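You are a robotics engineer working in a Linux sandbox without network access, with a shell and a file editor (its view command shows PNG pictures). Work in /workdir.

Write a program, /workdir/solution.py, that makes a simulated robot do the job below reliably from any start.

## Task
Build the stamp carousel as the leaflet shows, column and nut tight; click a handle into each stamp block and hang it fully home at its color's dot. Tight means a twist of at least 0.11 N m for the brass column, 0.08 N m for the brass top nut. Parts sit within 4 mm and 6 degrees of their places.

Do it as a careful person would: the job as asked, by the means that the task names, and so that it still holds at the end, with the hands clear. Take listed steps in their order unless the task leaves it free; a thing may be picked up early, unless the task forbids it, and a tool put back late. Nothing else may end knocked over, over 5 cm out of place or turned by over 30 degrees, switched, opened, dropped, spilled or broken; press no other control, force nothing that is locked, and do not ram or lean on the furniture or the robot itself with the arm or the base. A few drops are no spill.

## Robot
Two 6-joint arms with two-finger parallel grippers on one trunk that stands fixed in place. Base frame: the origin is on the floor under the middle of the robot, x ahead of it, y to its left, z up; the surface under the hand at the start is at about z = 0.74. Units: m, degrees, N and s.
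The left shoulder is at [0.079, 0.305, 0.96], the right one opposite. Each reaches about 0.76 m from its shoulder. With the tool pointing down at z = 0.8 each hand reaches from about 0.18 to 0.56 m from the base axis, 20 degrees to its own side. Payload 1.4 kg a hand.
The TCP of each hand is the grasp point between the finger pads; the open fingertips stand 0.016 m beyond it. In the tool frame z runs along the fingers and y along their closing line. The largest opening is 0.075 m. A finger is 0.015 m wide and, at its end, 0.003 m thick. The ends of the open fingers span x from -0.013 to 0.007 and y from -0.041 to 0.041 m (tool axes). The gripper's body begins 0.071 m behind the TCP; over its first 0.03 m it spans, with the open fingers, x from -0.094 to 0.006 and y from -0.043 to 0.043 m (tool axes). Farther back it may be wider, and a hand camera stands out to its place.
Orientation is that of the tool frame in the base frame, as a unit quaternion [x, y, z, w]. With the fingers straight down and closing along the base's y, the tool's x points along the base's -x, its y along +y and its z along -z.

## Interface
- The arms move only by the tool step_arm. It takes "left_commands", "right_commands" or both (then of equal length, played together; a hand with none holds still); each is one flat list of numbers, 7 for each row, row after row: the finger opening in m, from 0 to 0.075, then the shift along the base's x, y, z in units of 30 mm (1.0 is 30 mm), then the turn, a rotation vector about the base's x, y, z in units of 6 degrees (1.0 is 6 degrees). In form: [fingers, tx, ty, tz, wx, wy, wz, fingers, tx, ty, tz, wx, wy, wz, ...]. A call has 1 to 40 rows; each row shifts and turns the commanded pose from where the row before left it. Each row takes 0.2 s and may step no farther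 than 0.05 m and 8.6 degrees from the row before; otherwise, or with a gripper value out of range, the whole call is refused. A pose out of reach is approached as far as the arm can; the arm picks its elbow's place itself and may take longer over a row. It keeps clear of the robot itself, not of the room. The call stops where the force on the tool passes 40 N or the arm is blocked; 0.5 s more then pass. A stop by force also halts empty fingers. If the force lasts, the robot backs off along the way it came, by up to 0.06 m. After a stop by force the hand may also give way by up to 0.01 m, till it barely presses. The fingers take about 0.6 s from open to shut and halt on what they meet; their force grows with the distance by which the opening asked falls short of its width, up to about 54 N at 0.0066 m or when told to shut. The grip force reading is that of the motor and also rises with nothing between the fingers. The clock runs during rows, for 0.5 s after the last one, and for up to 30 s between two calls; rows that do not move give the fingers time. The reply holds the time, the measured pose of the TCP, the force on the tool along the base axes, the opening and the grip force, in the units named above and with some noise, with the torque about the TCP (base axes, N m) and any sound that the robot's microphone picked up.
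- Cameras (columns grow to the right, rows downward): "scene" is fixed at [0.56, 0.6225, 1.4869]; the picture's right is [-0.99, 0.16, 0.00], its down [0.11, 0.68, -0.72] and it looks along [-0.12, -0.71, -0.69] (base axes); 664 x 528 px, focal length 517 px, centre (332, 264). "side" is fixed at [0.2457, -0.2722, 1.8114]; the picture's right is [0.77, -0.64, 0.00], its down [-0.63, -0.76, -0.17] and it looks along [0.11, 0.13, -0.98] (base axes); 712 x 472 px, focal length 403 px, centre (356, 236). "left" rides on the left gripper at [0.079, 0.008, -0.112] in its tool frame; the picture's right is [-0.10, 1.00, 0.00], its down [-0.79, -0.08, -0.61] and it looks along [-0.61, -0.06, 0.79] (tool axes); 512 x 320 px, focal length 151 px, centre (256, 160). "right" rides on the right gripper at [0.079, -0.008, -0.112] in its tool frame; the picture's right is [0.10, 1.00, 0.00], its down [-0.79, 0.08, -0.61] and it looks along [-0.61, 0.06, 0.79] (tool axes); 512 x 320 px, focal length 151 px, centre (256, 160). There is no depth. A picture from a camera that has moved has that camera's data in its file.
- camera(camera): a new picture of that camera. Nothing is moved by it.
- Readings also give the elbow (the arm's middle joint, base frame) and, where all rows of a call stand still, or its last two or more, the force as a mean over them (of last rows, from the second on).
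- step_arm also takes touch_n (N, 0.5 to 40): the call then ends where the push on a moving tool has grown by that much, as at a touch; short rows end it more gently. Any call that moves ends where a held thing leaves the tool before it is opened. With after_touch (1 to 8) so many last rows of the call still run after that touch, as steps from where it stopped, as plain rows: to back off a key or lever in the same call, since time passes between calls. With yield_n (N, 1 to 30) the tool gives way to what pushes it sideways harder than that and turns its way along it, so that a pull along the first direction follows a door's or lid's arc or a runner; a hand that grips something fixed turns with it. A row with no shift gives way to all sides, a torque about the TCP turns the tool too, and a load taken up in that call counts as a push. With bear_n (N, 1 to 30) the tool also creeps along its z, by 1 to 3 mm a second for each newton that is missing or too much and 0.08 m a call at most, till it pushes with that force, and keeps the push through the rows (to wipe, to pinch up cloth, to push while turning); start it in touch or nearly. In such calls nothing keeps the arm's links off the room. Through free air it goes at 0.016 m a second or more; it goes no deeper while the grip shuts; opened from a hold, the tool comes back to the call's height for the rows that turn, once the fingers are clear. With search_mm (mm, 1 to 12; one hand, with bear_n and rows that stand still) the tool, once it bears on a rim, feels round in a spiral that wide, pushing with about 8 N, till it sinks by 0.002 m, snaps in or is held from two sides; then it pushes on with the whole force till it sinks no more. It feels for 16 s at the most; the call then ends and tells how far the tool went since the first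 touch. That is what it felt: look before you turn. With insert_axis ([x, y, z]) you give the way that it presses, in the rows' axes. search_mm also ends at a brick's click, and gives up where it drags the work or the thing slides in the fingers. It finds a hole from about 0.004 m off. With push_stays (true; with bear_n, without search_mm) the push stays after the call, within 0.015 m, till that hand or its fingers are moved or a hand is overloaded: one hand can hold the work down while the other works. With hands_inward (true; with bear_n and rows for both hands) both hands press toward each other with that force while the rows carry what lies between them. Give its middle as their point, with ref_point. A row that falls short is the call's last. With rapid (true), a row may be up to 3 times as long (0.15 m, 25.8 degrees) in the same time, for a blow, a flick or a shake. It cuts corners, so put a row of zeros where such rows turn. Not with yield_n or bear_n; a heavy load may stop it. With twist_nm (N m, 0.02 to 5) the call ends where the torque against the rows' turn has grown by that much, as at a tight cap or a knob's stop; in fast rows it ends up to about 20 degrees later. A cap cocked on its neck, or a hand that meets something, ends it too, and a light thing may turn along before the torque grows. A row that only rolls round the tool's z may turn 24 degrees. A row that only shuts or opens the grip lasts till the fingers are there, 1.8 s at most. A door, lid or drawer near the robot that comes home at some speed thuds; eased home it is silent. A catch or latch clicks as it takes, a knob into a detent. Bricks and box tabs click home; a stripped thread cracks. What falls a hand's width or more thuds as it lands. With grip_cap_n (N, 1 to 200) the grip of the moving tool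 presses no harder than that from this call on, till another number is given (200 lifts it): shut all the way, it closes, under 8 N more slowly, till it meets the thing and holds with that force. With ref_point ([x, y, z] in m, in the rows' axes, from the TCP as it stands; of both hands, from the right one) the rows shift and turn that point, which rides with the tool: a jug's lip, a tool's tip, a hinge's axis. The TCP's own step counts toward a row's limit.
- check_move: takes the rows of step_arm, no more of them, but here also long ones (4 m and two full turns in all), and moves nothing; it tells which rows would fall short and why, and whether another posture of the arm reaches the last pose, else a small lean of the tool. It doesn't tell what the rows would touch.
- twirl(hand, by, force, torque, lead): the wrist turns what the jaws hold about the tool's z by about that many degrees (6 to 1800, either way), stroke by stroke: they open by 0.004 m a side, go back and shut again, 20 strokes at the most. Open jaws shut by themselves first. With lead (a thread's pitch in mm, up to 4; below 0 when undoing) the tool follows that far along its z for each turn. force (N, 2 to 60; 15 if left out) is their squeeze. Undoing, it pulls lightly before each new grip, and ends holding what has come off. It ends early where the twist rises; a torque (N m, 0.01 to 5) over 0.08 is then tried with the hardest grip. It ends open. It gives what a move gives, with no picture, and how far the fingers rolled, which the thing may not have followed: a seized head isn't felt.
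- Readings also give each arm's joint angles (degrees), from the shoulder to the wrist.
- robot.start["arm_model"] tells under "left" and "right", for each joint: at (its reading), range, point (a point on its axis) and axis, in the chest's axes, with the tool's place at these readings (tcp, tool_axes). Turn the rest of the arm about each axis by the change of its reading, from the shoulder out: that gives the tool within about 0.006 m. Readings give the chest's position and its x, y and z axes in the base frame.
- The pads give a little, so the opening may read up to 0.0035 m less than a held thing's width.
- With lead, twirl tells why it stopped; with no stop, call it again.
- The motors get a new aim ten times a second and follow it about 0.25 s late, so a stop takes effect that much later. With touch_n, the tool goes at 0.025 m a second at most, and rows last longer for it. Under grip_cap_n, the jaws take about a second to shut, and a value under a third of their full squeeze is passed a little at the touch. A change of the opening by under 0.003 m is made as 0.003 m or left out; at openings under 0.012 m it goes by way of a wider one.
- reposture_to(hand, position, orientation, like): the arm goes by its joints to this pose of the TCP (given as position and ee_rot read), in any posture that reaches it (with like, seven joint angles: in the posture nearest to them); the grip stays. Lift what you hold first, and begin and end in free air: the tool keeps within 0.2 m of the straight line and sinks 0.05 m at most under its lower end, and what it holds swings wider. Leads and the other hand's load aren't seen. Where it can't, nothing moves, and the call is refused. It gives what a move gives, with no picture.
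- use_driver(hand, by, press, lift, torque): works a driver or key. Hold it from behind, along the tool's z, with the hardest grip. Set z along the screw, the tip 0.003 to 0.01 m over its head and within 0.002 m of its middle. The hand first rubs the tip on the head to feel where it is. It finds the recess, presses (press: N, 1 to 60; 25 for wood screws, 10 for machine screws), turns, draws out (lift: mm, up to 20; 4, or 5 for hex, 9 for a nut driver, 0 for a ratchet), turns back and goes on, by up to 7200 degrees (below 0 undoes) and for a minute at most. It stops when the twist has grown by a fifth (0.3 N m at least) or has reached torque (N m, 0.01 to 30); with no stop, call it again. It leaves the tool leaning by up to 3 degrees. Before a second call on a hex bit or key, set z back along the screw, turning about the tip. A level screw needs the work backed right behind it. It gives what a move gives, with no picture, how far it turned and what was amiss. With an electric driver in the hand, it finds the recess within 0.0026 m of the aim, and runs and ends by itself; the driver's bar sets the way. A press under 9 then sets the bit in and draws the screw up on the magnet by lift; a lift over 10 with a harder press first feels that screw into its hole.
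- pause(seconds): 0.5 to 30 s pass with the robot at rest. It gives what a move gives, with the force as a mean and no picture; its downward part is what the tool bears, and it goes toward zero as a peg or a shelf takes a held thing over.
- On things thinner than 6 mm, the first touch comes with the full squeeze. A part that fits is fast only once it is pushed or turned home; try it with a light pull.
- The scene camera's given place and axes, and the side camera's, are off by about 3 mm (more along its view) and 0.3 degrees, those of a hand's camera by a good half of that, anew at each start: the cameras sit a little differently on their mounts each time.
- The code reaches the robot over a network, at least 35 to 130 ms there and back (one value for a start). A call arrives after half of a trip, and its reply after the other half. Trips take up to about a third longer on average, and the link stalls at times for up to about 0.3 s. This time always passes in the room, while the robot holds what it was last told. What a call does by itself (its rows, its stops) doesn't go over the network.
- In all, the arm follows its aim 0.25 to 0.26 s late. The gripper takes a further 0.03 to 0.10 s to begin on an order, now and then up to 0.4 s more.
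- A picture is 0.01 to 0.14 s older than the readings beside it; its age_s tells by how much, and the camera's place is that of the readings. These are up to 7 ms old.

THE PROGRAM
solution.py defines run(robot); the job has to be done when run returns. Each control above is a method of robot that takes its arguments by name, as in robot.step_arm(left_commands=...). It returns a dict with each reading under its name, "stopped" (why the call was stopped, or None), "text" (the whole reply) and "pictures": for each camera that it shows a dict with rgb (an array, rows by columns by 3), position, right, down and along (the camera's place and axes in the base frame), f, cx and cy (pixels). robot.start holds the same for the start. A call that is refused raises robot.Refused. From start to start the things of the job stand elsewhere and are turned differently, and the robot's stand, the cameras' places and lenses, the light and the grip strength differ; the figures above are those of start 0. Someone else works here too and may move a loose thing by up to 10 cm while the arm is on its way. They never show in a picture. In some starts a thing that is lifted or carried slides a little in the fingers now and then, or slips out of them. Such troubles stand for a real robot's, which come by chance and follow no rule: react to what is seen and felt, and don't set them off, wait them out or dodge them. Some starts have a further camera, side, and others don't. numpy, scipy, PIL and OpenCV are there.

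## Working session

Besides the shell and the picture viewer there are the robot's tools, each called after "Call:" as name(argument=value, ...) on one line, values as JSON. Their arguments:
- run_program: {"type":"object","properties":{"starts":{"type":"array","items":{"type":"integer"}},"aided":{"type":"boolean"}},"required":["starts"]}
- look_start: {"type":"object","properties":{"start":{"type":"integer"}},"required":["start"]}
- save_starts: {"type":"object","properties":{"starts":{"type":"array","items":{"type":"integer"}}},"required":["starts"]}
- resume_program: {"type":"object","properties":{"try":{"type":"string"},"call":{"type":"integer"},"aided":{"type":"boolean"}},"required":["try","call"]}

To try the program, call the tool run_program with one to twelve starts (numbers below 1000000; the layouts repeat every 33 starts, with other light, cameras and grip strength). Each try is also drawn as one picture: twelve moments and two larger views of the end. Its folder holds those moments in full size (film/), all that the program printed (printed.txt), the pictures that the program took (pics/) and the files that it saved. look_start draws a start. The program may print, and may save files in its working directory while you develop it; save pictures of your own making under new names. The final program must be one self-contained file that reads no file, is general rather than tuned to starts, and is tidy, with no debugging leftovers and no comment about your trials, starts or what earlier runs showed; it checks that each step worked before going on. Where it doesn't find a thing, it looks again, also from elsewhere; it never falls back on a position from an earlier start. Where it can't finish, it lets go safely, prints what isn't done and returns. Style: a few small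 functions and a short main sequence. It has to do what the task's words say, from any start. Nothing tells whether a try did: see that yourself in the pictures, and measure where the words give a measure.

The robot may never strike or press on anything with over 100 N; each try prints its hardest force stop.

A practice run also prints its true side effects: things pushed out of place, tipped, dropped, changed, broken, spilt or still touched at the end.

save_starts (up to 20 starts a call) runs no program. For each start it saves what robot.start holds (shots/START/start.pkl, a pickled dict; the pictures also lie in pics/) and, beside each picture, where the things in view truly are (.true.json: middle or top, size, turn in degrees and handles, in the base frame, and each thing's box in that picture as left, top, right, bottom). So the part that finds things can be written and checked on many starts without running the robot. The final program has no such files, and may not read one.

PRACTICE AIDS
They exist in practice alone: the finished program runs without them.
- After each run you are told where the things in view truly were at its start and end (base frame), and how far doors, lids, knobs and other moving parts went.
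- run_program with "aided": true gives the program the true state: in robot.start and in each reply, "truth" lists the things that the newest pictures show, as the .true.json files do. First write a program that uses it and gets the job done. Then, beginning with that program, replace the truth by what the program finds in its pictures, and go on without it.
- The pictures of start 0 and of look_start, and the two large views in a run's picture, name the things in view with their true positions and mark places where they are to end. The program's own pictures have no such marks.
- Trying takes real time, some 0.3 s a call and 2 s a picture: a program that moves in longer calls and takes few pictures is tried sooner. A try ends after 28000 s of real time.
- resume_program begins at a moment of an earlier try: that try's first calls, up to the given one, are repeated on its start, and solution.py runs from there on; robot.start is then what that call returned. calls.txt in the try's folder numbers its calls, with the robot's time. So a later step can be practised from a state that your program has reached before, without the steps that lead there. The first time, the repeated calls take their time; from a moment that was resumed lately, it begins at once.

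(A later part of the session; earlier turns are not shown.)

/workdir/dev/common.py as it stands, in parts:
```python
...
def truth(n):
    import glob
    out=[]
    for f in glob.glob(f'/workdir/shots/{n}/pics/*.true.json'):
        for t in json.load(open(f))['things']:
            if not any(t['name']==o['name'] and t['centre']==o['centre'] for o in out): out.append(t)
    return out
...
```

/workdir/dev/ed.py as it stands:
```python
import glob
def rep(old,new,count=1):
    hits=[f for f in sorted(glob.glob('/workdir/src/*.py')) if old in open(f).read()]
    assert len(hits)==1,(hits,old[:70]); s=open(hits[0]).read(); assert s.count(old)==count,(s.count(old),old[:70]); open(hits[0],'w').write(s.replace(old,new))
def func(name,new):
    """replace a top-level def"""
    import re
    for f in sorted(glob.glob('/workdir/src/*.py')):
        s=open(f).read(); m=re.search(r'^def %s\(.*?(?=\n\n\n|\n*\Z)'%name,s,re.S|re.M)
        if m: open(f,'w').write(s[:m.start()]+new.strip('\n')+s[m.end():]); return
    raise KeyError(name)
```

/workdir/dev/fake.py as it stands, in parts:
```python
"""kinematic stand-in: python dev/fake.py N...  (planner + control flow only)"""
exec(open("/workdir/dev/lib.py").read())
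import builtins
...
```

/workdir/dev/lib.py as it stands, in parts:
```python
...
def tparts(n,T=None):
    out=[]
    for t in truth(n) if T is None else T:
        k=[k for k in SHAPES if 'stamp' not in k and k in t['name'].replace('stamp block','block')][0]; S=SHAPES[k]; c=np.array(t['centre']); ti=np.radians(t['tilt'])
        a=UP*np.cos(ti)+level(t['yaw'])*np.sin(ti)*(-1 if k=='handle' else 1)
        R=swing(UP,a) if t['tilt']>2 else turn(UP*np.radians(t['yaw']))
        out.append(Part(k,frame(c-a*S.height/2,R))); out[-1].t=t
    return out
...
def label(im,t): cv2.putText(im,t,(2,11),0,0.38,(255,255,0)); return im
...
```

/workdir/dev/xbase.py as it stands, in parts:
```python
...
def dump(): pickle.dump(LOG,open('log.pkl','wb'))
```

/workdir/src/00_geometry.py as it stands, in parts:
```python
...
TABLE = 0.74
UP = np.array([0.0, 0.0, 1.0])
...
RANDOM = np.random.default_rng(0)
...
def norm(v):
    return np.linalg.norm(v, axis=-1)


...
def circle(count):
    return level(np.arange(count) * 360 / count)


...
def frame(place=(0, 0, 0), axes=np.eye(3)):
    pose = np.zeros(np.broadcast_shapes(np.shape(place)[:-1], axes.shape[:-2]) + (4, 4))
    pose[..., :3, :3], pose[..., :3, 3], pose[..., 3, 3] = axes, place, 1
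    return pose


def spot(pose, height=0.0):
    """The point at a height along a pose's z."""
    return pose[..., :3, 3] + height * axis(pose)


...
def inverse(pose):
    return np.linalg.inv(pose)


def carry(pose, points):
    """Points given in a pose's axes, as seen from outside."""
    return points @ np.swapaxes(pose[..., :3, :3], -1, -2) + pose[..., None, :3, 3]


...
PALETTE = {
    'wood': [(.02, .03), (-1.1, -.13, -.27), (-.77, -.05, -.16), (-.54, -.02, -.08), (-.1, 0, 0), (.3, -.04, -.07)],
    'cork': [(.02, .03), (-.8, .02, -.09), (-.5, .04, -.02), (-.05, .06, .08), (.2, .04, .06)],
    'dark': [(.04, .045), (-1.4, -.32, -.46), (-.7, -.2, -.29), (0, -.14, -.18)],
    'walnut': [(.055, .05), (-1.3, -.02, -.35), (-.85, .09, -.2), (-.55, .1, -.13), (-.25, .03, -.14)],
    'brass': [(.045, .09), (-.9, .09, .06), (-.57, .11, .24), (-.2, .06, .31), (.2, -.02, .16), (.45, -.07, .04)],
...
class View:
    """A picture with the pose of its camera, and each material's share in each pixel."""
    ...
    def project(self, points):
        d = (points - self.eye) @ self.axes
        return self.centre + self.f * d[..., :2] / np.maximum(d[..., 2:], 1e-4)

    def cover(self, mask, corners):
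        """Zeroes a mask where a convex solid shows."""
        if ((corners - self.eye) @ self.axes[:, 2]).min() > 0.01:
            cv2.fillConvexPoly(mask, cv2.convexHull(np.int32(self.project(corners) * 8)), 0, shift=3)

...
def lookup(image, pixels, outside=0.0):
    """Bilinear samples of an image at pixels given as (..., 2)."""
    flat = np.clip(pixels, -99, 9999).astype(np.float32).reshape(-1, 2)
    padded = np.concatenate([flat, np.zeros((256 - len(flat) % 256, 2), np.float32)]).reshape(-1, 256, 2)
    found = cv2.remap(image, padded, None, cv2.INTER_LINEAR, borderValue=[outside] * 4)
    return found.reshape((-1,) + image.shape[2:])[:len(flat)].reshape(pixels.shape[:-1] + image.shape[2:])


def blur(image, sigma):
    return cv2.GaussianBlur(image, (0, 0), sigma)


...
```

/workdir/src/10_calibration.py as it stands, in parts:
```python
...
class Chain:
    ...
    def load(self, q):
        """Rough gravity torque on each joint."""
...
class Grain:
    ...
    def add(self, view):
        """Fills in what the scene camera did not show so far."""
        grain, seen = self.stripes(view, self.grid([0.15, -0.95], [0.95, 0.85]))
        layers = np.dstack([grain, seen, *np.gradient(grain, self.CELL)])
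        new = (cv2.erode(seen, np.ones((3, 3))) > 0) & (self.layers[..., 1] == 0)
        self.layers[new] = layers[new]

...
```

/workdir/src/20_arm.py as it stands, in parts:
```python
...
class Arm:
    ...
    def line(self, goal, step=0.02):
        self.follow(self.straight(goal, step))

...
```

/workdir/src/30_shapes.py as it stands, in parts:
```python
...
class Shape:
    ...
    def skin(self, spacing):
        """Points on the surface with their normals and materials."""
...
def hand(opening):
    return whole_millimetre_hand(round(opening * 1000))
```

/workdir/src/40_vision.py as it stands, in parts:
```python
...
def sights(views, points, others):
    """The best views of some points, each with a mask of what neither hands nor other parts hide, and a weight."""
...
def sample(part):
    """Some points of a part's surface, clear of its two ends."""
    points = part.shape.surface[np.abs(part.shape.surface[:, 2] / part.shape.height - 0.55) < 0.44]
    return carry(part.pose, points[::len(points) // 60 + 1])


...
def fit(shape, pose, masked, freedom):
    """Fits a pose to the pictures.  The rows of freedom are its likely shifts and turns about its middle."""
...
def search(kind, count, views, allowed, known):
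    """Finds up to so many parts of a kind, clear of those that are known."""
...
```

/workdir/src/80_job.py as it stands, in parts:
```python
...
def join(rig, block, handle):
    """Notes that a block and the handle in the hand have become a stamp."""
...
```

```bash
cd /workdir; cat > dev/dsl.py <<'EOF'
from lib import *
import re
def dview(d):
    v=View(dict(rgb=d['rgb'],position=d['eye'],right=d['axes'][:,0],down=d['axes'][:,1],along=d['axes'][:,2],f=d['f'],cx=d['centre'][0]+.5,cy=d['centre'][1]+.5))
    v.rgb,v.hand,v.call,v.truth=d['rgb'],d['hand'],d['call'],d['truth']
    for tool,w in d['tools']:
        for pc in hand(w).pieces: v.cover(v.clear,carry(tool,pc))
    v.clear=cv2.erode(v.clear,np.ones((3,3))); v.tool,v.width=d['tools'][d['hand']=='right']
    return v
def entries(kinds=None):
    for f in sorted(glob.glob('/workdir/tmp/ds_*.pkl')):
        for kind,sc,l,vs in pickle.load(open(f,'rb')):
            if vs and (kinds is None or any(k in kind for k in kinds)): yield f[16:-4],kind,sc,l,vs
EOF
cat > dev/s1.py <<'EOF'
from dsl import *
n=0
for run,kind,sc,l,vs in entries():
    n+=1
    if sc<0.35: print(run,len(vs),l[:170])
print(n)
EOF
python dev/s1.py
```

```text
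029_start2 1   #450 meas handle sc 0.23 d[-0.1 -0.5 0.6] r0.6 in hand [-4.7 -0.2 11.3] a[-1.  0. -0.] true-[-1.8 -3.0 -0.5] tilt 89.1/90 
029_start2 2   #454 meas handle sc 0.31 d[-1.0 -2.1 -0.5] r0.9 in hand [-3.0 0.3 10.3] a[-1.    0.   -0.02] true-[-0.9 -0.5 0.6] tilt 41.5/43 
029_start2 1   #531 meas handle sc 0.32 d[-0.8 -0.3 -0.1] r0.3 in hand [-4.0 0.0 2.1] a[ 0.01 -0.   -1.  ] true-[-0.2 -0.1 0.4] tilt 0.4/3 
029_start2 1   #642 meas handle sc 0.06 d[0.0 0.0 0.0] r0.0 in hand [-3.5 0.0 6.5] a[-1.  0. -0.] true-[-2.3 -1.1 1.6] tilt 91.6/90 FAILED
029_start2 1   #665 meas handle sc 0.14 d[0.0 0.0 0.0] r0.0 in hand [-3.5 0.0 6.5] a[-1.  0. -0.] true-[-3.0 -1.0 2.1] tilt 89.7/88 FAILED
029_start2 1   #688 meas handle sc 0.16 d[0.5 -0.5 0.1] r0.1 in hand [-4.0 -0.5 6.4] a[-1.  0. -0.] true-[-1.6 -1.9 2.1] tilt 89.5/88 
029_start2 1   #705 meas handle sc 0.23 d[-0.6 -0.2 0.3] r0.6 in hand [-4.3 -0.6 8.8] a[-1.    0.   -0.02] true-[-0.7 -2.6 -0.1] tilt 90.1/89 
029_start2 1   #843 meas yellow block sc 0.13 d[0.0 0.0 0.0] r0.0 at [652.5 -35.5 738.9] true-[0.4 -0.5 -0.6] tilt 0.2/0 FAILED
029_start2 1   #869 meas yellow block sc 0.10 d[0.0 0.0 0.0] r0.0 at [653.5 -35.3 738.8] true-[1.5 -0.3 -0.7] tilt 0.2/0 FAILED
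029_start2 1   #895 meas yellow block sc 0.18 d[0.0 0.0 0.0] r0.0 at [653.0 -35.3 738.6] true-[1.0 -0.4 -0.9] tilt 0.2/0 FAILED
029_start2 1   #921 meas yellow block sc 0.12 d[0.0 0.0 0.0] r0.0 at [653.4 -35.4 739.1] true-[1.3 -0.4 -0.4] tilt 0.2/0 FAILED
029_start5 1   #630 meas handle sc 0.07 d[0.0 0.0 0.0] r0.0 in hand [-3.0 0.0 9.2] a[-1. -0. -0.] true-[-1.2 -2.1 -0.5] tilt 90.8/90 FAILED
029_start5 1   #653 meas handle sc 0.20 d[0.8 -0.1 1.1] r1.3 in hand [-3.8 0.3 8.9] a[-1.   -0.   -0.02] true-[-0.3 -3.2 0.8] tilt 88.0/88 
029_start5 1   #827 meas handle sc 0.11 d[0.0 0.0 0.0] r0.0 in hand [-5.1 0.0 11.1] a[-1.  0. -0.] true-[-1.4 -2.3 0.2] tilt 90.6/90 FAILED
029_start5 1   #850 meas handle sc 0.05 d[0.0 0.0 0.0] r0.0 in hand [-5.1 0.0 11.1] a[-1.  0. -0.] true-[-0.1 -0.7 -0.5] tilt 89.9/89 FAILED
029_start5 1   #1089 meas handle sc 0.01 d[0.0 0.0 0.0] r0.0 in hand [-8.5 0.0 10.4] a[-0.97  0.   -0.26] true-[-1.3 1.4 -0.6] tilt 80.5/83 FAILED
029_start5 1   #1112 meas handle sc 0.14 d[0.0 0.0 0.0] r0.0 in hand [-8.5 0.0 10.4] a[-0.97  0.   -0.26] true-[0.0 -2.0 -1.6] tilt 89.1/91 FAILED
029_start5 1   #1135 meas handle sc 0.09 d[0.0 0.0 0.0] r0.0 in hand [-8.5 0.0 10.4] a[-0.97  0.   -0.26] true-[-0.8 -1.2 -0.7] tilt 88.9/91 FAILED
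029_start5 1   #1158 meas handle sc 0.06 d[0.0 0.0 0.0] r0.0 in hand [-8.5 0.0 10.4] a[-0.97  0.   -0.26] true-[0.8 -2.0 -1.8] tilt 89.2/91 FAILED
030_start0 1   #326 meas nut sc 0.22 d[-0.0 0.8 0.4] r0.0 in hand [-5.6 0.6 6.6] a[ 0.  0. -1.] true-[-1.3 -3.9 1.0] tilt 0.8/1 
030_start0 1   #508 meas handle sc 0.26 d[0.8 0.4 0.3] r0.3 in hand [-6.0 0.5 2.0] a[-0.21 -0.   -0.98] true-[-2.7 -5.1 3.9] tilt 0.6/1 
030_start0 1   #564 meas handle sc 0.14 d[0.0 0.0 0.0] r0.0 in hand [-3.2 0.0 9.1] a[-0.97  0.   -0.24] true-[-2.7 -7.4 1.4] tilt 88.3/90 FAILED
030_start0 2   #568 meas handle sc 0.05 d[0.0 0.0 0.0] r0.0 in hand [-3.2 0.0 9.1] a[-0.97  0.   -0.24] true-[-0.7 -2.1 1.5] tilt 35.6/39 FAILED
030_start0 1   #683 meas handle sc 0.34 d[0.8 0.1 0.3] r0.4 in hand [-5.3 0.2 2.9] a[-0.18  0.   -0.98] true-[-1.9 -7.6 1.6] tilt 1.0/1 
030_start0 1   #686 meas handle sc 0.26 d[0.6 0.5 0.0] r0.7 in hand [-6.0 0.0 3.1] a[-0.17  0.   -0.98] true-[-1.4 -4.9 2.3] tilt 1.0/3 
030_start0 1   #723 meas handle sc 0.20 d[0.0 0.0 0.0] r0.0 at [380.2 197.8 745.1] true-[-1.3 -1.5 -1.0] tilt 80.4/82 FAILED
030_start0 1   #909 meas handle sc 0.15 d[0.0 0.0 0.0] r0.0 in hand [-7.3 0.0 10.2] a[-0.97  0.   -0.25] true-[-2.2 -1.6 -1.6] tilt 80.6/82 FAILED
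030_start0 2   #916 meas handle sc 0.12 d[0.0 0.0 0.0] r0.0 in hand [-7.6 -3.6 8.1] a[-0.96 -0.02 -0.26] true-[-5.5 -5.2 8.9] tilt 24.4/28 FAILED
030_start10 1   #56 meas column sc 0.31 d[-1.6 0.3 -0.0] r0.8 in hand [-7.1 1.4 8.7] a[-1.   -0.01 -0.01] true-[-1.3 2.0 1.2] tilt 90.7/91 
030_start10 1   #725 meas handle sc -0.03 d[0.0 0.0 0.0] r0.0 in hand [-3.6 0.0 9.1] a[-0.97 -0.   -0.25] true-[-0.8 1.7 -0.3] tilt 87.5/90 FAILED
030_start10 2   #729 meas handle sc 0.24 d[-1.4 0.8 1.7] r0.8 in hand [-3.8 -0.6 7.3] a[-0.96 -0.   -0.26] true-[-1.3 3.6 0.8] tilt 38.1/41 
030_start10 2   #732 meas handle sc 0.11 d[0.0 0.0 0.0] r0.0 in hand [-3.8 -0.6 7.3] a[-0.96 -0.   -0.26] true-[-1.2 3.4 1.1] tilt 38.0/41 FAILED
030_start10 1   #758 meas handle sc 0.14 d[0.0 0.0 0.0] r0.0 in hand [-3.8 -0.6 7.3] a[-0.96 -0.   -0.26] true-[-2.9 3.2 3.0] tilt 89.3/96 FAILED
030_start10 1   #774 meas yellow block sc 0.32 d[0.6 -0.2 -0.2] r0.5 in hand [-3.6 -0.4 4.9] a[ 0.02 -0.   -1.  ] true-[-1.8 2.0 0.5] tilt 0.7/0 
030_start10 1   #823 meas handle sc 0.21 d[0.0 0.0 0.0] r0.0 in hand [-2.2 0.0 14.7] a[-0.97 -0.   -0.24] true-[0.7 3.4 -1.9] tilt 80.1/82 FAILED
030_start10 2   #830 meas handle sc 0.10 d[0.0 0.0 0.0] r0.0 in hand [-0.6 -1.4 11.8] a[-0.97 -0.02 -0.25] true-[-2.0 3.1 2.0] tilt 32.9/35 FAILED
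030_start10 1   #856 meas handle sc 0.21 d[0.0 0.0 0.0] r0.0 in hand [-0.6 -1.4 11.8] a[-0.97 -0.02 -0.25] true-[-2.1 1.7 1.7] tilt 89.6/93 FAILED
030_start10 1   #890 meas handle sc 0.17 d[0.0 0.0 0.0] r0.0 in hand [-4.8 0.0 9.9] a[-1.    0.   -0.01] true-[-1.8 3.4 0.7] tilt 91.2/90 FAILED
030_start10 2   #894 meas handle sc 0.25 d[-2.6 2.0 -0.1] r0.9 in hand [-2.5 -1.3 8.6] a[-1.   -0.02 -0.01] true-[-2.4 3.6 0.6] tilt 66.7/65 
030_start10 2   #897 meas handle sc 0.22 d[0.2 -1.8 0.9] r0.7 in hand [-4.5 -1.0 8.2] a[-1.   -0.02 -0.  ] true-[-2.8 5.4 0.9] tilt 67.2/65 
030_start11 1   #115 meas column sc 0.32 d[-0.4 -0.3 -0.4] r0.8 in hand [-6.9 -0.8 8.9] a[ 0.96 -0.   -0.28] true-[-1.9 -0.9 0.9] tilt 90.2/90 
030_start11 2   #138 meas column sc 0.30 d[0.1 0.4 0.7] r1.2 in hand [-7.6 -0.9 7.2] a[ 0.96 -0.01  0.28] true-[-0.5 -3.8 -0.4] tilt 65.0/62 
030_start11 2   #142 meas column sc 0.31 d[-0.2 0.2 0.2] r1.0 in hand [-7.5 -0.7 7.0] a[ 0.96 -0.01  0.27] true-[-0.6 -3.4 -0.1] tilt 64.0/62 
030_start11 1   #292 meas nut sc 0.24 d[-0.3 -1.2 0.5] r0.1 in hand [-3.7 0.5 5.4] a[-0.  0. -1.] true-[-0.5 -0.9 -1.4] tilt 1.7/2 
030_start11 1   #397 meas handle sc 0.16 d[0.0 0.0 0.0] r0.0 at [248.5 -270.1 751.6] true-[-1.3 -1.7 0.3] tilt 88.5/90 FAILED
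030_start11 1   #714 meas handle sc -0.01 d[0.0 0.0 0.0] r0.0 at [398.6 -395.1 774.8] true-[10.7 31.0 18.0] tilt 99.5/90 FAILED
030_start11 1   #738 meas handle sc 0.25 d[0.0 0.0 0.0] r0.0 at [283.6 -363.7 752.7] true-[-2.2 -3.1 1.1] tilt 89.2/90 FAILED
030_start11 1   #764 meas handle sc 0.16 d[0.0 0.0 0.0] r0.0 at [343.2 -468.5 753.7] true-[-2.1 -3.3 1.0] tilt 91.3/90 FAILED
030_start11 1   #936 meas handle sc 0.33 d[1.2 -0.3 0.0] r1.1 in hand [-5.7 -0.9 2.7] a[-0.01 -0.   -1.  ] true-[-2.0 -0.9 3.5] tilt 1.1/0 
030_start11 1   #1077 meas handle sc 0.25 d[0.0 0.0 0.0] r0.0 at [333.5 -181.5 750.7] true-[-3.0 -1.7 0.2] tilt 87.0/90 FAILED
030_start11 1   #1107 meas handle sc 0.21 d[0.0 0.0 0.0] r0.0 at [333.3 -182.1 750.4] true-[-3.1 -2.0 0.3] tilt 86.3/90 FAILED
030_start11 1   #1136 meas handle sc 0.21 d[0.0 0.0 0.0] r0.0 at [333.4 -181.6 750.3] true-[-3.0 -1.7 0.3] tilt 86.1/90 FAILED
030_start11 1   #1190 meas handle sc 0.19 d[0.0 0.0 0.0] r0.0 at [333.9 -181.4 752.5] true-[-2.6 -1.4 1.5] tilt 88.1/90 FAILED
030_start11 1   #1234 meas handle sc 0.18 d[0.0 0.0 0.0] r0.0 at [313.0 -255.0 750.5] true-[9.2 1.0 -0.2] tilt 87.6/90 FAILED
030_start11 1   #1277 meas handle sc 0.19 d[0.0 0.0 0.0] r0.0 at [333.5 -179.9 749.9] true-[-2.9 -0.0 0.1] tilt 85.8/90 FAILED
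030_start3 1   #59 meas column sc 0.32 d[0.6 0.7 -0.1] r1.0 in hand [-2.5 0.3 14.2] a[ 0.86  0.01 -0.51] true-[1.0 1.6 -1.7] tilt 89.9/91 
030_start3 1   #61 meas column sc 0.26 d[0.0 0.0 0.0] r0.0 in hand [-2.5 0.3 14.2] a[ 0.86  0.01 -0.51] true-[2.0 4.4 -0.5] tilt 91.2/92 FAILED
030_start3 1   #78 meas column sc 0.33 d[-0.7 2.0 1.5] r2.1 in hand [-5.1 -1.2 6.6] a[-1.    0.   -0.03] true-[-1.7 1.4 1.9] tilt 89.4/91 
030_start3 2   #82 meas column sc 0.31 d[0.3 0.4 0.9] r0.5 in hand [-5.2 -0.9 5.5] a[-1.    0.   -0.02] true-[-1.4 2.5 1.6] tilt 61.6/62 
030_start3 2   #85 meas column sc 0.31 d[0.1 0.1 -0.1] r0.4 in hand [-5.0 -0.8 5.5] a[-1.   -0.   -0.02] true-[-1.3 2.4 1.6] tilt 61.8/62 
030_start3 1   #236 meas nut sc 0.34 d[-0.2 0.5 0.0] r0.1 in hand [-4.3 0.6 8.4] a[-0. -0. -1.] true-[1.3 0.2 0.1] tilt 0.2/0 
030_start3 1   #501 meas handle sc 0.25 d[0.0 0.0 0.0] r0.0 in hand [-4.8 0.0 6.3] a[-1. -0. -0.] true-[-2.0 1.3 0.5] tilt 91.0/90 FAILED
030_start3 1   #577 meas handle sc 0.02 d[0.0 0.0 0.0] r0.0 at [397.8 -498.4 761.2] true-[-1.0 11.7 12.1] tilt 84.3/90 FAILED
030_start3 1   #672 meas blue stamp sc 0.31 d[0.8 -0.0 -0.5] r0.5 at [423.9 7.5 742.3] true-[-2.0 0.5 2.8] tilt 0.5/0 
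030_start3 1   #708 meas green block sc 0.22 d[0.0 0.0 0.0] r0.0 in hand [-4.5 0.4 14.5] a[-0.38  0.   -0.92] true-[-1.1 1.5 -0.6] tilt 1.1/2 FAILED
030_start3 1   #838 meas handle sc 0.28 d[0.0 0.0 0.0] r0.0 in hand [-9.7 0.0 6.7] a[-1.   -0.   -0.01] true-[-1.4 -0.1 -0.5] tilt 88.9/90 FAILED
030_start3 2   #843 meas handle sc 0.34 d[-0.3 -1.4 2.0] r1.5 in hand [-10.2 0.1 5.2] a[-1.    0.   -0.03] true-[-1.8 0.1 1.1] tilt 55.7/57 
030_start3 2   #846 meas handle sc 0.27 d[-1.0 0.8 0.4] r1.1 in hand [-11.5 0.2 4.8] a[-1.    0.   -0.01] true-[-2.7 0.6 1.8] tilt 56.8/57 
030_start3 1   #907 meas yellow block sc 0.17 d[0.0 0.0 0.0] r0.0 in hand [0.1 0.0 9.1] a[-0.65  0.   -0.76] true-[-1.0 0.9 -1.1] tilt 0.9/1 FAILED
030_start3 1   #909 meas yellow block sc 0.09 d[0.0 0.0 0.0] r0.0 in hand [0.1 0.0 9.1] a[-0.65  0.   -0.76] true-[-2.4 0.9 1.0] tilt 0.6/1 FAILED
030_start3 1   #915 meas yellow block sc 0.21 d[0.0 0.0 0.0] r0.0 at [367.6 53.2 740.0] true-[-1.4 -0.8 0.5] tilt 0.0/0 FAILED
030_start4 1   #82 meas column sc 0.25 d[0.0 0.0 0.0] r0.0 in hand [-8.3 0.0 9.7] a[-1. -0.  0.] true-[1.6 2.6 1.2] tilt 91.6/91 FAILED
030_start4 2   #86 meas column sc 0.29 d[-0.8 -3.7 0.1] r0.7 in hand [-5.2 -0.2 7.6] a[-1.   -0.   -0.01] true-[-0.2 -1.2 1.1] tilt 55.5/56 
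030_start4 2   #90 meas column sc 0.31 d[-0.0 -0.2 0.0] r0.2 in hand [-5.1 -0.3 7.5] a[-1.   -0.   -0.02] true-[0.7 -1.7 0.9] tilt 55.3/56 
030_start4 1   #205 meas nut sc 0.33 d[-0.8 -1.1 -0.3] r0.1 in hand [-4.8 -0.1 6.2] a[-0. -0. -1.] true-[0.8 1.5 -0.0] tilt 0.5/1 
030_start4 1   #225 meas nut sc 0.20 d[-0.1 -0.3 -0.0] r0.2 in hand [-5.4 -0.2 7.1] a[-0. -0. -1.] true-[2.9 2.3 -2.3] tilt 1.5/2 
030_start4 1   #315 meas handle sc 0.15 d[0.0 0.0 0.0] r0.0 in hand [-4.2 0.0 9.8] a[-1.  0.  0.] true-[2.0 0.9 -0.9] tilt 90.3/90 FAILED
030_start4 2   #319 meas handle sc 0.29 d[-0.5 -2.7 1.1] r2.0 in hand [-3.0 0.4 8.4] a[-1.    0.   -0.03] true-[0.2 1.6 0.2] tilt 45.8/48 
030_start4 2   #322 meas handle sc 0.29 d[-0.3 -0.4 0.5] r0.6 in hand [-3.0 0.6 8.2] a[-1.   -0.   -0.04] true-[-0.1 1.4 0.4] tilt 45.2/48 
030_start4 1   #363 meas handle sc 0.18 d[0.0 0.0 0.0] r0.0 at [374.9 -116.1 752.6] true-[1.2 1.5 -0.0] tilt 91.2/90 FAILED
030_start4 2   #400 meas handle sc 0.30 d[-0.2 0.1 0.3] r0.0 in hand [-3.8 -1.3 7.9] a[ 1.   -0.    0.01] true-[0.9 1.1 -0.6] tilt 27.4/28 
030_start4 1   #481 meas handle sc 0.22 d[0.0 0.0 0.0] r0.0 at [374.9 -116.4 752.9] true-[1.3 1.3 0.1] tilt 91.5/90 FAILED
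030_start4 1   #507 meas handle sc 0.21 d[0.0 0.0 0.0] r0.0 at [375.8 -115.9 752.0] true-[2.2 1.2 -0.4] tilt 90.8/90 FAILED
030_start4 1   #531 meas handle sc 0.32 d[0.2 1.0 -0.0] r1.4 at [375.0 -116.4 752.5] true-[1.4 1.5 -0.1] tilt 91.0/90 
030_start4 1   #533 meas handle sc 0.18 d[0.0 0.0 0.0] r0.0 at [375.0 -116.4 752.5] true-[1.4 1.5 -0.1] tilt 91.0/90 FAILED
030_start4 1   #560 meas handle sc 0.24 d[0.0 0.0 0.0] r0.0 at [376.0 -117.0 751.9] true-[2.4 0.4 -0.4] tilt 90.6/90 FAILED
030_start4 1   #586 meas handle sc 0.19 d[0.0 0.0 0.0] r0.0 at [374.6 -116.9 753.0] true-[1.0 0.5 0.3] tilt 91.3/90 FAILED
030_start4 1   #612 meas handle sc 0.25 d[0.0 0.0 0.0] r0.0 at [374.9 -116.1 751.7] true-[1.3 1.3 -0.3] tilt 90.1/90 FAILED
030_start9 1   #112 meas column sc 0.31 d[-0.3 -0.4 -0.8] r0.3 in hand [-9.8 -0.5 5.8] a[-0.97  0.   -0.26] true-[0.8 -4.1 -0.7] tilt 91.4/91 
030_start9 2   #116 meas column sc 0.21 d[-1.3 -2.2 0.7] r1.8 in hand [-8.3 0.2 3.9] a[-0.96  0.01 -0.29] true-[0.9 -1.8 1.4] tilt 37.2/39 
030_start9 2   #120 meas column sc 0.24 d[-0.6 -0.9 0.6] r0.7 in hand [-7.8 0.6 2.8] a[-0.96  0.01 -0.28] true-[0.2 -2.4 1.8] tilt 37.8/39 
030_start9 1   #303 meas nut sc 0.31 d[0.7 -1.2 -0.2] r0.1 at [344.1 -21.7 739.4] true-[3.1 -4.7 -0.6] tilt 0.0/0 
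030_start9 1   #311 meas nut sc 0.26 d[-0.5 0.6 0.6] r0.0 in hand [0.1 -0.5 6.6] a[-0.02  0.   -1.  ] true-[2.7 -0.8 -1.3] tilt 0.3/1 
030_start9 1   #407 meas handle sc 0.26 d[0.0 0.0 0.0] r0.0 in hand [-3.4 0.0 6.7] a[-1.  0. -0.] true-[0.4 -4.5 0.9] tilt 92.6/90 FAILED
030_start9 2   #411 meas handle sc 0.23 d[-2.0 -1.4 4.7] r2.9 in hand [-3.4 0.4 3.3] a[-1.    0.   -0.05] true-[-1.4 -3.3 4.4] tilt 64.7/65 
030_start9 1   #666 meas handle sc 0.24 d[0.0 0.0 0.0] r0.0 in hand [-4.7 0.0 6.0] a[-1.    0.    0.01] true-[0.7 -4.4 0.4] tilt 89.2/90 FAILED
030_start9 2   #670 meas handle sc 0.27 d[0.3 -2.1 1.7] r2.1 in hand [-4.5 -0.5 4.7] a[-1.   -0.   -0.03] true-[1.7 -2.0 1.8] tilt 44.6/47 
030_start9 2   #673 meas handle sc 0.29 d[0.1 -0.1 -0.3] r0.7 in hand [-4.2 -0.4 4.4] a[-1.   -0.01 -0.02] true-[1.8 -2.1 1.7] tilt 45.3/47 
030_start9 1   #859 meas handle sc 0.22 d[0.0 0.0 0.0] r0.0 in hand [-4.9 0.0 10.1] a[-1. -0. -0.] true-[1.3 -3.5 2.0] tilt 92.9/90 FAILED
030_start9 1   #918 meas yellow block sc 0.31 d[-0.1 -0.7 -0.3] r1.4 in hand [-2.7 -0.7 10.0] a[-0.52 -0.   -0.85] true-[1.6 -2.4 -0.1] tilt 1.7/0 
030_start9 1   #944 meas handle sc 0.27 d[0.0 0.0 0.0] r0.0 in hand [-2.7 0.0 8.7] a[-1.    0.   -0.02] true-[-0.0 -5.9 -1.2] tilt 90.1/90 FAILED
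030_start9 2   #948 meas handle sc 0.32 d[-2.7 -1.7 1.4] r2.4 in hand [-2.0 1.1 7.1] a[-1.    0.   -0.06] true-[0.5 -2.0 0.8] tilt 41.0/44 
695
```

```bash
cd /workdir; cat > dev/s2.py <<'EOF'
from dsl import *
from collections import defaultdict
E=list(entries()); refs=defaultdict(list); rows=[]
def ref(v):
    lit=v.tones[v.wood>0]; return np.median(lit[lit[:,2]>=np.median(lit[:,2])],axis=0)
VV=[]
for run,kind,sc,l,vs in E:
    for d in vs:
        v=dview(d); r=ref(v); refs[run,v.hand].append(r)
        m=re.search(r'true-\[(\S+) (\S+) (\S+)\]',l)
        if not m: continue
        off=np.array(m.groups(),float)/1000
        if norm(off)>0.008 or 'stamp' in kind: continue
        P=tparts(0,[t for t in v.truth if any(k in t['name'] for k in ('handle','block','nut','column'))])
        P=[p for p in P if p.kind==kind]
        if not P: continue
        p=min(P,key=lambda p:norm(p.middle-spot(v.tool))); 
        if norm(p.middle-spot(v.tool))>0.12: continue
        p.pose=frame(off)@p.pose
        pts=p.shape.probes[0][0][1]
        if kind=='handle': pts=RANDOM.normal(0,0.003,(60,3))+UP*0.047
        elif 'block' in kind: pts=circle(30)*0.013+UP*0.011
        elif kind=='nut': pts=circle(30)*0.006+UP*0.012
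        else: pts=circle(30)*0.003+UP*np.linspace(0.01,0.08,30)[:,None]
        px=v.project(carry(p.pose,pts)); ok=lookup(cv2.erode(v.clear,np.ones((5,5))),px)>0.99
        if 'block' in kind:
            pts,nrm,mat=p.shape.skin(0.003); k=(mat==p.shape.material)&(pts[:,2]>0.007)&(pts[:,2]<0.017)&(((carry(inverse(p.pose),v.eye[None])[0]-pts)/0.1*nrm).sum(1)>0.4)
            px=v.project(carry(p.pose,pts[k])); ok=lookup(cv2.erode(v.clear,np.ones((5,5))),px)>0.99
        rows.append((run,v.hand,kind,sc,v.call,r,lookup(blur(v.tones,0.6),px[ok]), lookup(v.rgb.astype(np.float32),px[ok])))
R={k:np.median(v,0) for k,v in refs.items()}
pickle.dump((R,rows),open('/workdir/tmp/s2.pkl','wb'))
for k in R: print(k,R[k],np.std(refs[k],0))
EOF
time python dev/s2.py; cat > dev/s3.py <<'EOF'
from lib import *
R,rows=pickle.load(open('/workdir/tmp/s2.pkl','rb'))
def plot(kind,mats):
    ims=[]
    for c in (0,1):
        im=np.full((330,420,3),255,np.uint8); X=lambda b:np.int32((np.array(b)+2.2)/2.8*420); Y=lambda t:np.int32(165-np.array(t)*220)
        for b in np.arange(-2,0.6,0.5): cv2.line(im,(int(X(b)),0),(int(X(b)),330),(220,220,220))
        for t in np.arange(-0.6,0.7,0.2): cv2.line(im,(0,int(Y(t))),(420,int(Y(t))),(220,220,220) if abs(t)>0.01 else (150,150,150))
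        for run,h,k,sc,call,r,T,rgb in rows:
            if k!=kind: continue
            T=T-np.r_[R[run,h][:2],r[2]]
            for t in T[::2]:
                x,y=X(t[2]),Y(t[c])
                if 0<=x<420 and 0<=y<330: im[y,x]=(220,0,0) if sc<0.3 else (0,0,0)
        for m,col in zip(mats,[(0,160,0),(0,0,255),(200,120,0),(0,200,200)]):
            n=np.array(PALETTE[m][1:]); cv2.polylines(im,[np.c_[X(n[:,0]),Y(n[:,1+c])]],False,col)
        cv2.putText(im,f'{kind} {"r/g" if c==0 else "g/b"} {mats}',(3,12),0,0.4,(0,0,0)); ims.append(im)
    return np.vstack(ims)
cv2.imwrite('/workdir/tmp/n1.png',np.hstack([plot('handle',['walnut','dark','wood','blue']),plot('yellow block',['yellow','dark','wood']),plot('nut',['brass','dark','wood','walnut'])])[...,::-1])
EOF
python dev/s3.py
```

```text
('029_start2', 'left') [0.093 0.136 5.   ] [0.006 0.008 0.046]
('029_start2', 'right') [0.083 0.109 5.074] [0.003 0.006 0.055]
('029_start5', 'left') [0.11  0.191 5.023] [0.005 0.009 0.057]
('029_start5', 'right') [0.136 0.179 5.1  ] [0.004 0.007 0.047]
('030_start0', 'left') [0.107 0.152 4.907] [0.003 0.007 0.047]
('030_start0', 'right') [0.141 0.168 4.839] [0.004 0.007 0.04 ]
('030_start10', 'right') [0.132 0.164 5.129] [0.006 0.01  0.054]
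('030_start10', 'left') [0.072 0.123 5.036] [0.004 0.005 0.073]
('030_start11', 'right') [0.137 0.153 5.007] [0.008 0.013 0.065]
('030_start11', 'left') [0.165 0.181 4.961] [0.021 0.029 0.05 ]
('030_start3', 'right') [0.104 0.137 5.077] [0.007 0.015 0.054]
('030_start3', 'left') [0.083 0.08  5.135] [0.004 0.009 0.056]
('030_start4', 'left') [0.152 0.18  4.892] [0.005 0.008 0.062]
('030_start4', 'right') [0.138 0.141 4.928] [0.003 0.005 0.045]
('030_start9', 'left') [0.102 0.147 5.043] [0.005 0.01  0.055]
('030_start9', 'right') [0.147 0.194 5.066] [0.004 0.006 0.05 ]
real	2m1.062s
user	1m57.423s
sys	0m2.051s
```

View /workdir/tmp/n1.png

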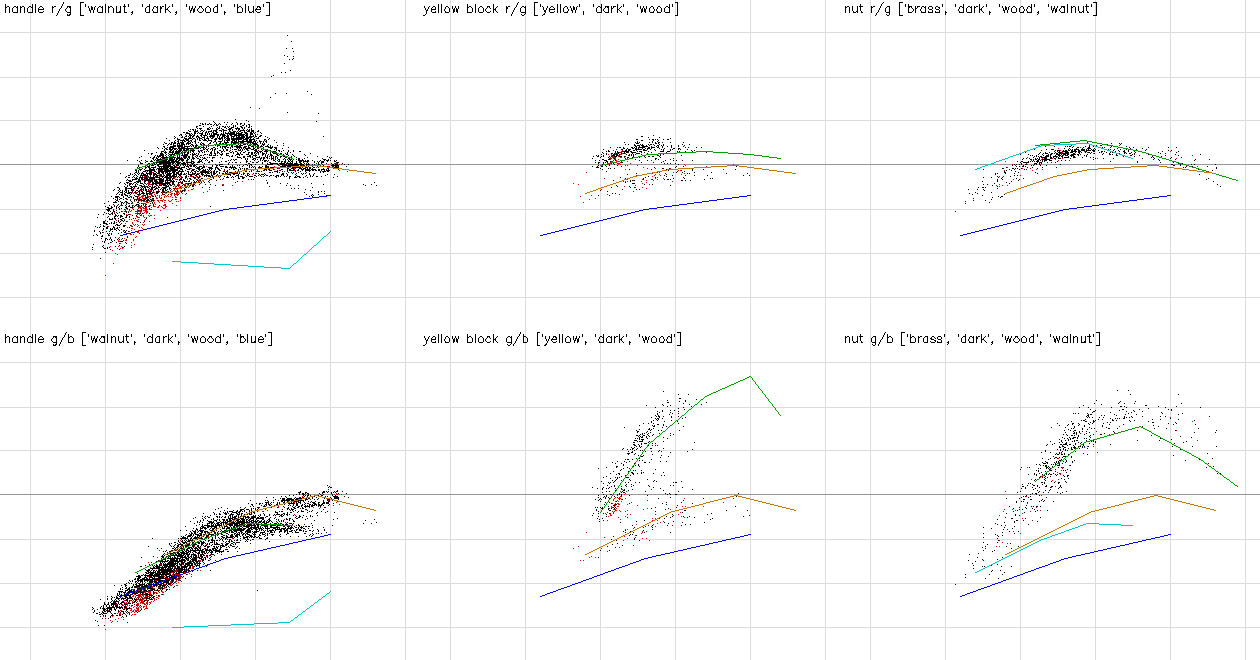

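```bash
cd /workdir; cat > dev/s4.py <<'EOF'
from dsl import *
NEW=dict(PALETTE)
NEW['walnut']=[(.055,.05),(-1.55,-.33,-.53),(-1.3,-.12,-.41),(-1.05,.02,-.28),(-.8,.1,-.18),(-.55,.11,-.13),(-.25,.03,-.14)]
NEW['brass']=[(.045,.09),(-1.15,-.04,-.15),(-.9,.05,.06),(-.57,.09,.26),(-.2,.06,.33),(.2,-.02,.2),(.45,-.07,.04)]
OLD=dict(PALETTE); out=[]
E=[e for e in entries() if 'stamp' not in e[1]]
for i,(run,kind,sc,l,vs) in enumerate(E):
    if sc>0.35 and i%5: continue
    if i%2!=int(sys.argv[1]): continue
    m=re.search(r'true-\[(\S+) (\S+) (\S+)\]',l)
    if not m: continue
    off=np.array(m.groups(),float)/1000
    if norm(off)>0.008: continue
    res=[]
    for pal in (OLD,NEW):
        PALETTE.update(pal); V=[dview(d) for d in vs]; v=V[0]
        P=[p for p in tparts(0,[t for t in v.truth if any(k in t['name'] for k in ('handle','block','nut','column'))]) if p.kind==kind]
        if not P: break
        p=min(P,key=lambda p:norm(p.middle-spot(v.tool))); p.pose=frame(off)@p.pose
        if kind in('nut','column') and 'in hand' in l:
            for v in V: v.shares['brass']=cv2.add(v.shares['brass'],v.shares['walnut'])
        M=sights(V,sample(p),[]); pose,s=fit(p.shape,p.pose,M,np.diag([.002,.002,.001,.02,.02,.02]))
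        res.append((s,norm(spot(pose,p.shape.middle)-p.middle)*1000))
    else: print(run,kind,l.split()[0],'hand' if 'in hand' in l else 'table','was %.2f'%sc,'old %.2f %.1f new %.2f %.1f'%(*res[0],*res[1]),flush=True)
EOF
(python dev/s4.py 0 > tmp/s4_0.txt &  python dev/s4.py 1 > tmp/s4_1.txt; wait); cat tmp/s4_?.txt | sed 's/yellow block/yblock/; s/ block/block/' | awk '{k=$2" "$4; n[k]++; o[k]+=$8; w[k]+=$11; d0[k]+=$9; d1[k]+=$12; if($8<0.2)lo[k]++; if($11<0.2)ln[k]++} END{for(k in n) printf "%s n=%d old %.2f (%d low, d %.1f) new %.2f (%d low, d %.1f)\n",k,n[k],o[k]/n[k],lo[k],d0[k]/n[k],w[k]/n[k],ln[k],d1[k]/n[k]}' | sort; cat tmp/s4_?.txt | sed 's/yellow block/yblock/; s/ block/block/' | awk '$11<0.3' | sort | head -50
```

```text
blueblock table n=6 old 0.90 (0 low, d 1.4) new 0.90 (0 low, d 1.4)
column hand n=18 old 0.14 (14 low, d 3.1) new 0.16 (13 low, d 3.1)
column table n=9 old 0.34 (3 low, d 1.5) new 0.34 (3 low, d 1.4)
greenblock hand n=3 old 0.48 (0 low, d 0.8) new 0.47 (0 low, d 0.8)
greenblock table n=7 old 0.86 (0 low, d 0.7) new 0.86 (0 low, d 0.7)
handle hand n=63 old 0.22 (29 low, d 2.6) new 0.36 (15 low, d 2.8)
handle table n=36 old 0.37 (10 low, d 1.9) new 0.43 (5 low, d 1.7)
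nut hand n=12 old 0.34 (1 low, d 0.6) new 0.45 (0 low, d 0.6)
nut table n=7 old 0.46 (0 low, d 1.0) new 0.50 (0 low, d 1.4)
orangeblock hand n=1 old 0.86 (0 low, d 0.2) new 0.86 (0 low, d 0.3)
orangeblock table n=5 old 0.95 (0 low, d 0.4) new 0.95 (0 low, d 0.4)
purpleblock hand n=1 old 0.52 (0 low, d 0.2) new 0.52 (0 low, d 0.2)
purpleblock table n=4 old 0.90 (0 low, d 0.7) new 0.89 (0 low, d 0.7)
redblock hand n=1 old 0.62 (0 low, d 0.7) new 0.62 (0 low, d 0.7)
redblock table n=9 old 0.87 (0 low, d 1.2) new 0.87 (0 low, d 1.2)
yblock hand n=7 old 0.31 (2 low, d 1.0) new 0.22 (3 low, d 0.9)
yblock table n=11 old 0.48 (0 low, d 1.5) new 0.41 (0 low, d 1.3)
029_start2 column #104 table was 0.60 old 0.01 1.9 new 0.01 1.7
029_start2 handle #450 hand was 0.23 old -0.07 2.4 new -0.03 1.4
029_start2 handle #642 hand was 0.06 old 0.01 0.6 new 0.06 1.1
029_start2 handle #665 hand was 0.14 old 0.01 0.2 new 0.19 1.0
029_start2 handle #688 hand was 0.16 old -0.01 0.2 new -0.01 0.2
029_start2 yblock #869 table was 0.10 old 0.31 1.2 new 0.27 1.2
029_start5 handle #1089 hand was 0.01 old 0.00 1.5 new 0.16 2.0
029_start5 handle #1112 hand was 0.14 old 0.05 0.9 new 0.21 1.0
029_start5 handle #1135 hand was 0.09 old -0.00 0.6 new 0.04 0.7
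029_start5 handle #1158 hand was 0.06 old 0.06 1.5 new 0.20 0.9
029_start5 handle #630 hand was 0.07 old 0.06 2.1 new 0.20 2.0
029_start5 handle #653 hand was 0.20 old -0.14 1.9 new 0.18 2.4
029_start5 handle #821 table was 0.79 old 0.01 3.5 new 0.05 3.3
029_start5 handle #827 hand was 0.11 old -0.03 2.8 new 0.28 2.5
029_start5 handle #850 hand was 0.05 old -0.00 0.6 new 0.04 3.2
030_start0 handle #568 hand was 0.05 old 0.01 1.0 new 0.17 0.8
030_start0 handle #723 table was 0.20 old 0.01 2.6 new 0.01 2.2
030_start10 column #56 hand was 0.31 old 0.01 0.7 new 0.04 0.7
030_start10 column #63 hand was 0.35 old 0.24 3.6 new 0.29 3.6
030_start10 handle #550 hand was 0.64 old -0.06 1.4 new -0.11 1.6
030_start10 handle #725 hand was -0.03 old 0.25 4.1 new 0.28 3.8
030_start10 handle #732 hand was 0.11 old 0.06 7.9 new 0.29 9.2
030_start10 handle #758 hand was 0.14 old -0.01 0.7 new 0.25 4.0
030_start10 handle #786 table was 0.43 old 0.10 5.1 new 0.13 4.5
030_start10 handle #830 hand was 0.10 old 0.05 1.1 new 0.09 0.9
030_start10 handle #890 hand was 0.17 old 0.03 0.5 new 0.22 0.4
030_start10 handle #894 hand was 0.25 old 0.27 3.4 new 0.24 3.4
030_start10 yblock #772 hand was 0.35 old 0.33 1.3 new 0.17 1.2
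030_start10 yblock #774 hand was 0.32 old 0.33 0.1 new 0.22 0.2
030_start10 yblock #874 hand was 0.38 old 0.36 0.3 new 0.23 0.3
030_start11 column #115 hand was 0.32 old -0.07 2.5 new -0.05 6.2
030_start11 column #138 hand was 0.30 old 0.08 4.7 new 0.17 2.7
030_start11 column #142 hand was 0.31 old 0.15 3.0 new 0.13 2.9
030_start11 column #66 table was 0.52 old 0.02 4.4 new -0.01 3.6
030_start11 handle #1136 table was 0.21 old 0.22 1.4 new 0.28 1.6
030_start11 handle #1190 table was 0.19 old 0.18 2.7 new 0.23 2.9
030_start11 handle #1277 table was 0.19 old 0.19 1.6 new 0.29 1.6
030_start11 handle #397 table was 0.16 old 0.07 7.4 new -0.05 2.7
030_start11 handle #764 table was 0.16 old 0.17 0.7 new 0.28 0.9
030_start11 nut #292 hand was 0.24 old 0.12 0.7 new 0.25 0.9
030_start3 column #61 hand was 0.26 old -0.02 2.8 new -0.05 2.9
030_start3 column #73 table was 0.48 old 0.00 1.7 new 0.04 2.4
030_start3 column #78 hand was 0.33 old 0.05 4.3 new 0.03 4.3
030_start3 column #82 hand was 0.31 old 0.17 3.3 new 0.15 2.6
030_start3 column #85 hand was 0.31 old 0.13 1.7 new 0.09 1.7
030_start3 greenblock #708 hand was 0.22 old 0.22 1.1 new 0.21 1.1
030_start3 handle #501 hand was 0.25 old -0.06 0.7 new 0.14 0.7
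030_start3 yblock #907 hand was 0.17 old 0.18 2.5 new 0.14 2.2
030_start3 yblock #909 hand was 0.09 old 0.15 1.7 new 0.10 1.6
030_start3 yblock #915 table was 0.21 old 0.26 4.5 new 0.23 4.4
```

```bash
cd /workdir; python - <<'EOF'
import sys; sys.path.insert(0,'/workdir/dev')
from ed import *
rep("""'walnut': [(.055, .05), (-1.3, -.02, -.35), (-.85, .09, -.2), (-.55, .1, -.13), (-.25, .03, -.14)],""",
"""'walnut': [(.055, .05), (-1.55, -.33, -.53), (-1.3, -.12, -.41), (-1.05, .02, -.28), (-.8, .1, -.18),
               (-.55, .11, -.13), (-.25, .03, -.14)],""")
EOF
cat > dev/s5.py <<'EOF'
from dsl import *
COL=dict(wood=(200,170,120),cork=(255,200,200),dark=(40,40,40),walnut=(120,50,0),brass=(0,255,255),red=(255,0,0),orange=(255,130,0),yellow=(255,255,0),green=(0,200,0),blue=(0,0,255),purple=(200,0,255))
want=[a.split(':') for a in sys.argv[1:]]; ims=[]
for run,kind,sc,l,vs in entries():
    if [run.replace('_start','/'),l.split()[0][1:]] in want:
        v=dview(vs[0]); u=v.project(carry(v.tool,np.array([[-0.015,0,0.015]]))[0]); h=45; n=240; s=n/2/h
        M=np.array([[s,0,n/2-s*u[0]],[0,s,n/2-s*u[1]]]); cm=np.uint8(sum(v.shares[m][...,None]/255*np.array(COL[m]) for m in COL))
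        ims.append(np.vstack([label(cv2.warpAffine(gam(v.rgb),M,(n,n),flags=cv2.INTER_CUBIC),run+l.split()[0]),cv2.warpAffine(cm,M,(n,n),flags=cv2.INTER_NEAREST)]))
cv2.imwrite('/workdir/tmp/n1.png',np.hstack(ims)[...,::-1])
EOF
python dev/s5.py 030/3:909 030/3:915 029/2:869 029/5:850 030/11:397 030/10:725
```

```text
(no output)
```

View /workdir/tmp/n1.png

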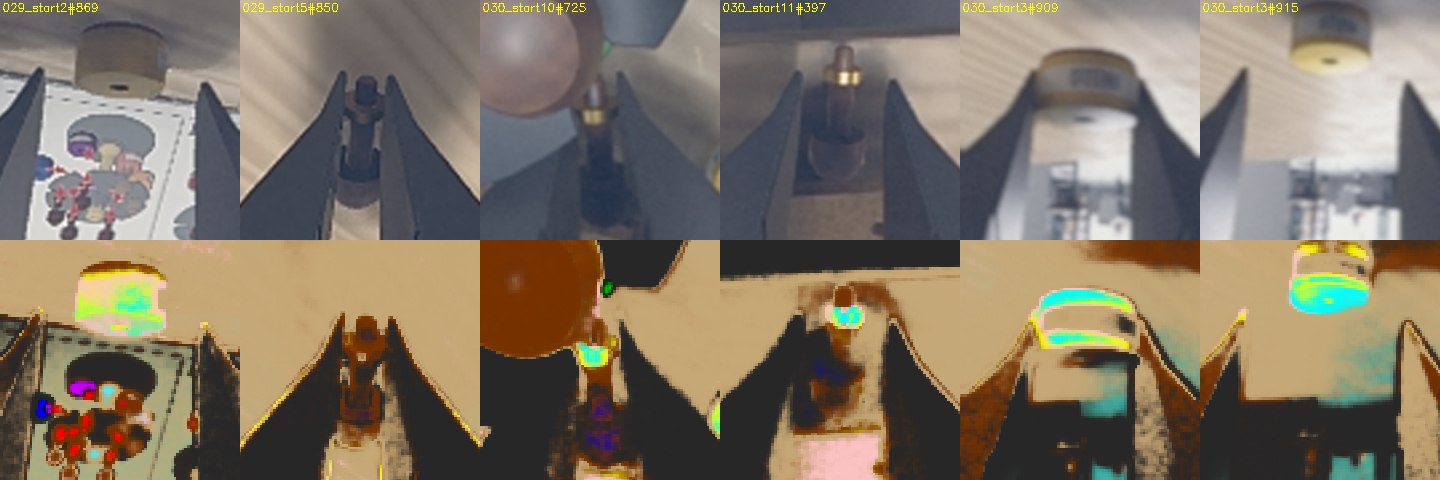

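```bash
cd /workdir; cat dev/common.py | head -40; cat > dev/s6.py <<'EOF'
from lib import *
for n in range(33):
    T=truth(n); r=[t for t in T if 'rack' in t['name']]
    print(n,'rack',np.round(r[0]['centre'][:2],2) if r else None,' '.join('%d/%d'%(t['tilt'],round((t['centre'][2]-TABLE)*1000)) for t in T if 'handle' in t['name']))
EOF
python dev/s6.py
```

```text
import pickle, json, numpy as np, cv2
from PIL import Image
def start(n): return pickle.load(open(f'/workdir/shots/{n}/start.pkl','rb'))
def truth(n):
    import glob
    out=[]
    for f in glob.glob(f'/workdir/shots/{n}/pics/*.true.json'):
        for t in json.load(open(f))['things']:
            if not any(t['name']==o['name'] and t['centre']==o['centre'] for o in out): out.append(t)
    return out
def save(a,name,scale=1):
    a=np.asarray(a)
    if scale!=1: a=cv2.resize(a,None,fx=scale,fy=scale,interpolation=cv2.INTER_CUBIC)
    Image.fromarray(a.astype(np.uint8)).save('/workdir/tmp/'+name)
def tile(ims,cols):
    h=max(i.shape[0] for i in ims); w=max(i.shape[1] for i in ims)
    rows=(len(ims)+cols-1)//cols
    out=np.zeros((rows*h,cols*w,3),np.uint8)
    for k,i in enumerate(ims):
        r,c=divmod(k,cols); out[r*h:r*h+i.shape[0],c*w:c*w+i.shape[1]]=i
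    return out
def project(pic,P):
    d=np.asarray(P,float)-pic['position']
    z=d@pic['along']
    return np.stack([pic['cx']+pic['f']*(d@pic['right'])/z,pic['cy']+pic['f']*(d@pic['down'])/z],-1)
def ortho(pic,z,x0,x1,y0,y1,res):
    xs=np.arange(x1,x0,-res); ys=np.arange(y1,y0,-res)
    X,Y=np.meshgrid(xs,ys,indexing='ij')
    uv=project(pic,np.stack([X,Y,np.full_like(X,z)],-1)).astype(np.float32)
    return cv2.remap(pic['rgb'],uv[...,0]-0.5,uv[...,1]-0.5,cv2.INTER_CUBIC)
def load(run):
    import glob
    return pickle.load(open(glob.glob(f'/workdir/runs/{run}*/log.pkl')[0],'rb'))
def pics(log,cam):
    out=[]; last=None
    for n,k,r in log:
        if 'left_position' in r: last=r
        if cam in r.get('pictures',{}): out.append((r['pictures'][cam],last,k,r))
    return out
def recam(pic,P,half,n=400,up=(0,0,1),interp=cv2.INTER_CUBIC):
0 rack None 90/12 0/34 90/12 90/12 0/34 0/34
1 rack None 90/12 90/12 90/12 82/11 0/34 90/12
2 rack None 90/12 90/12 0/34 90/12 0/34 90/12
3 rack None 90/12 82/11 90/12 90/12 0/34 90/12
4 rack None 90/12 97/15 90/12 90/12 0/34 82/11
5 rack None 90/12 90/12 90/12 0/34 0/34 90/12
6 rack None 90/12 90/12 90/12 82/11 0/34 0/34
7 rack None 90/12 90/12 90/12 97/15 0/34 90/12
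8 rack None 90/12 90/12 0/34 90/12 0/34 82/11
9 rack None 90/12 90/12 90/12 90/12 90/12 90/12
10 rack None 0/34 0/34 90/12 90/12 0/34 90/12
11 rack None 90/12 90/12 90/12 90/12 0/34 90/12
12 rack None 90/12 0/34 90/12 90/12 90/12 90/12
13 rack None 90/12 90/12 90/12 90/12 90/12 82/11
14 rack None 90/12 0/34 90/12 90/12 0/34 90/12
15 rack None 90/12 90/12 0/34 90/12 90/12 90/12
16 rack None 90/12 90/12 90/12 0/34 90/12 90/12
17 rack None 90/12 90/12 90/12 83/11 90/12 90/12
18 rack None 90/12 90/12 90/12 0/34 0/34 90/12
19 rack None 90/12 90/12 90/12 82/11 90/12 90/12
20 rack None 90/12 90/12 90/12 90/12 82/11 90/12
21 rack None 90/12 82/11 90/12 82/11 0/34 103/17
22 rack None 90/12 90/12 82/11 90/12 0/34 90/12
23 rack None 90/12 0/34 90/12 90/12 90/12 90/12
24 rack None 90/12 0/34 90/12 90/12 0/34 0/34
25 rack None 90/12 90/12 90/12 90/12 0/34 0/34
26 rack None 90/12 90/12 90/12 90/12 0/34 90/12
27 rack None 90/12 0/34 90/12 90/12 82/11 90/12
28 rack None 90/12 90/12 90/12 90/12 0/34 0/34
29 rack None 90/12 0/34 0/34 90/12 0/34 90/12
30 rack None 82/11 90/12 90/12 90/12 90/12 0/34
31 rack None 90/12 97/15 90/12 82/11 90/12 0/29
32 rack None 0/34 97/15 90/12 90/12 0/34 90/12
```

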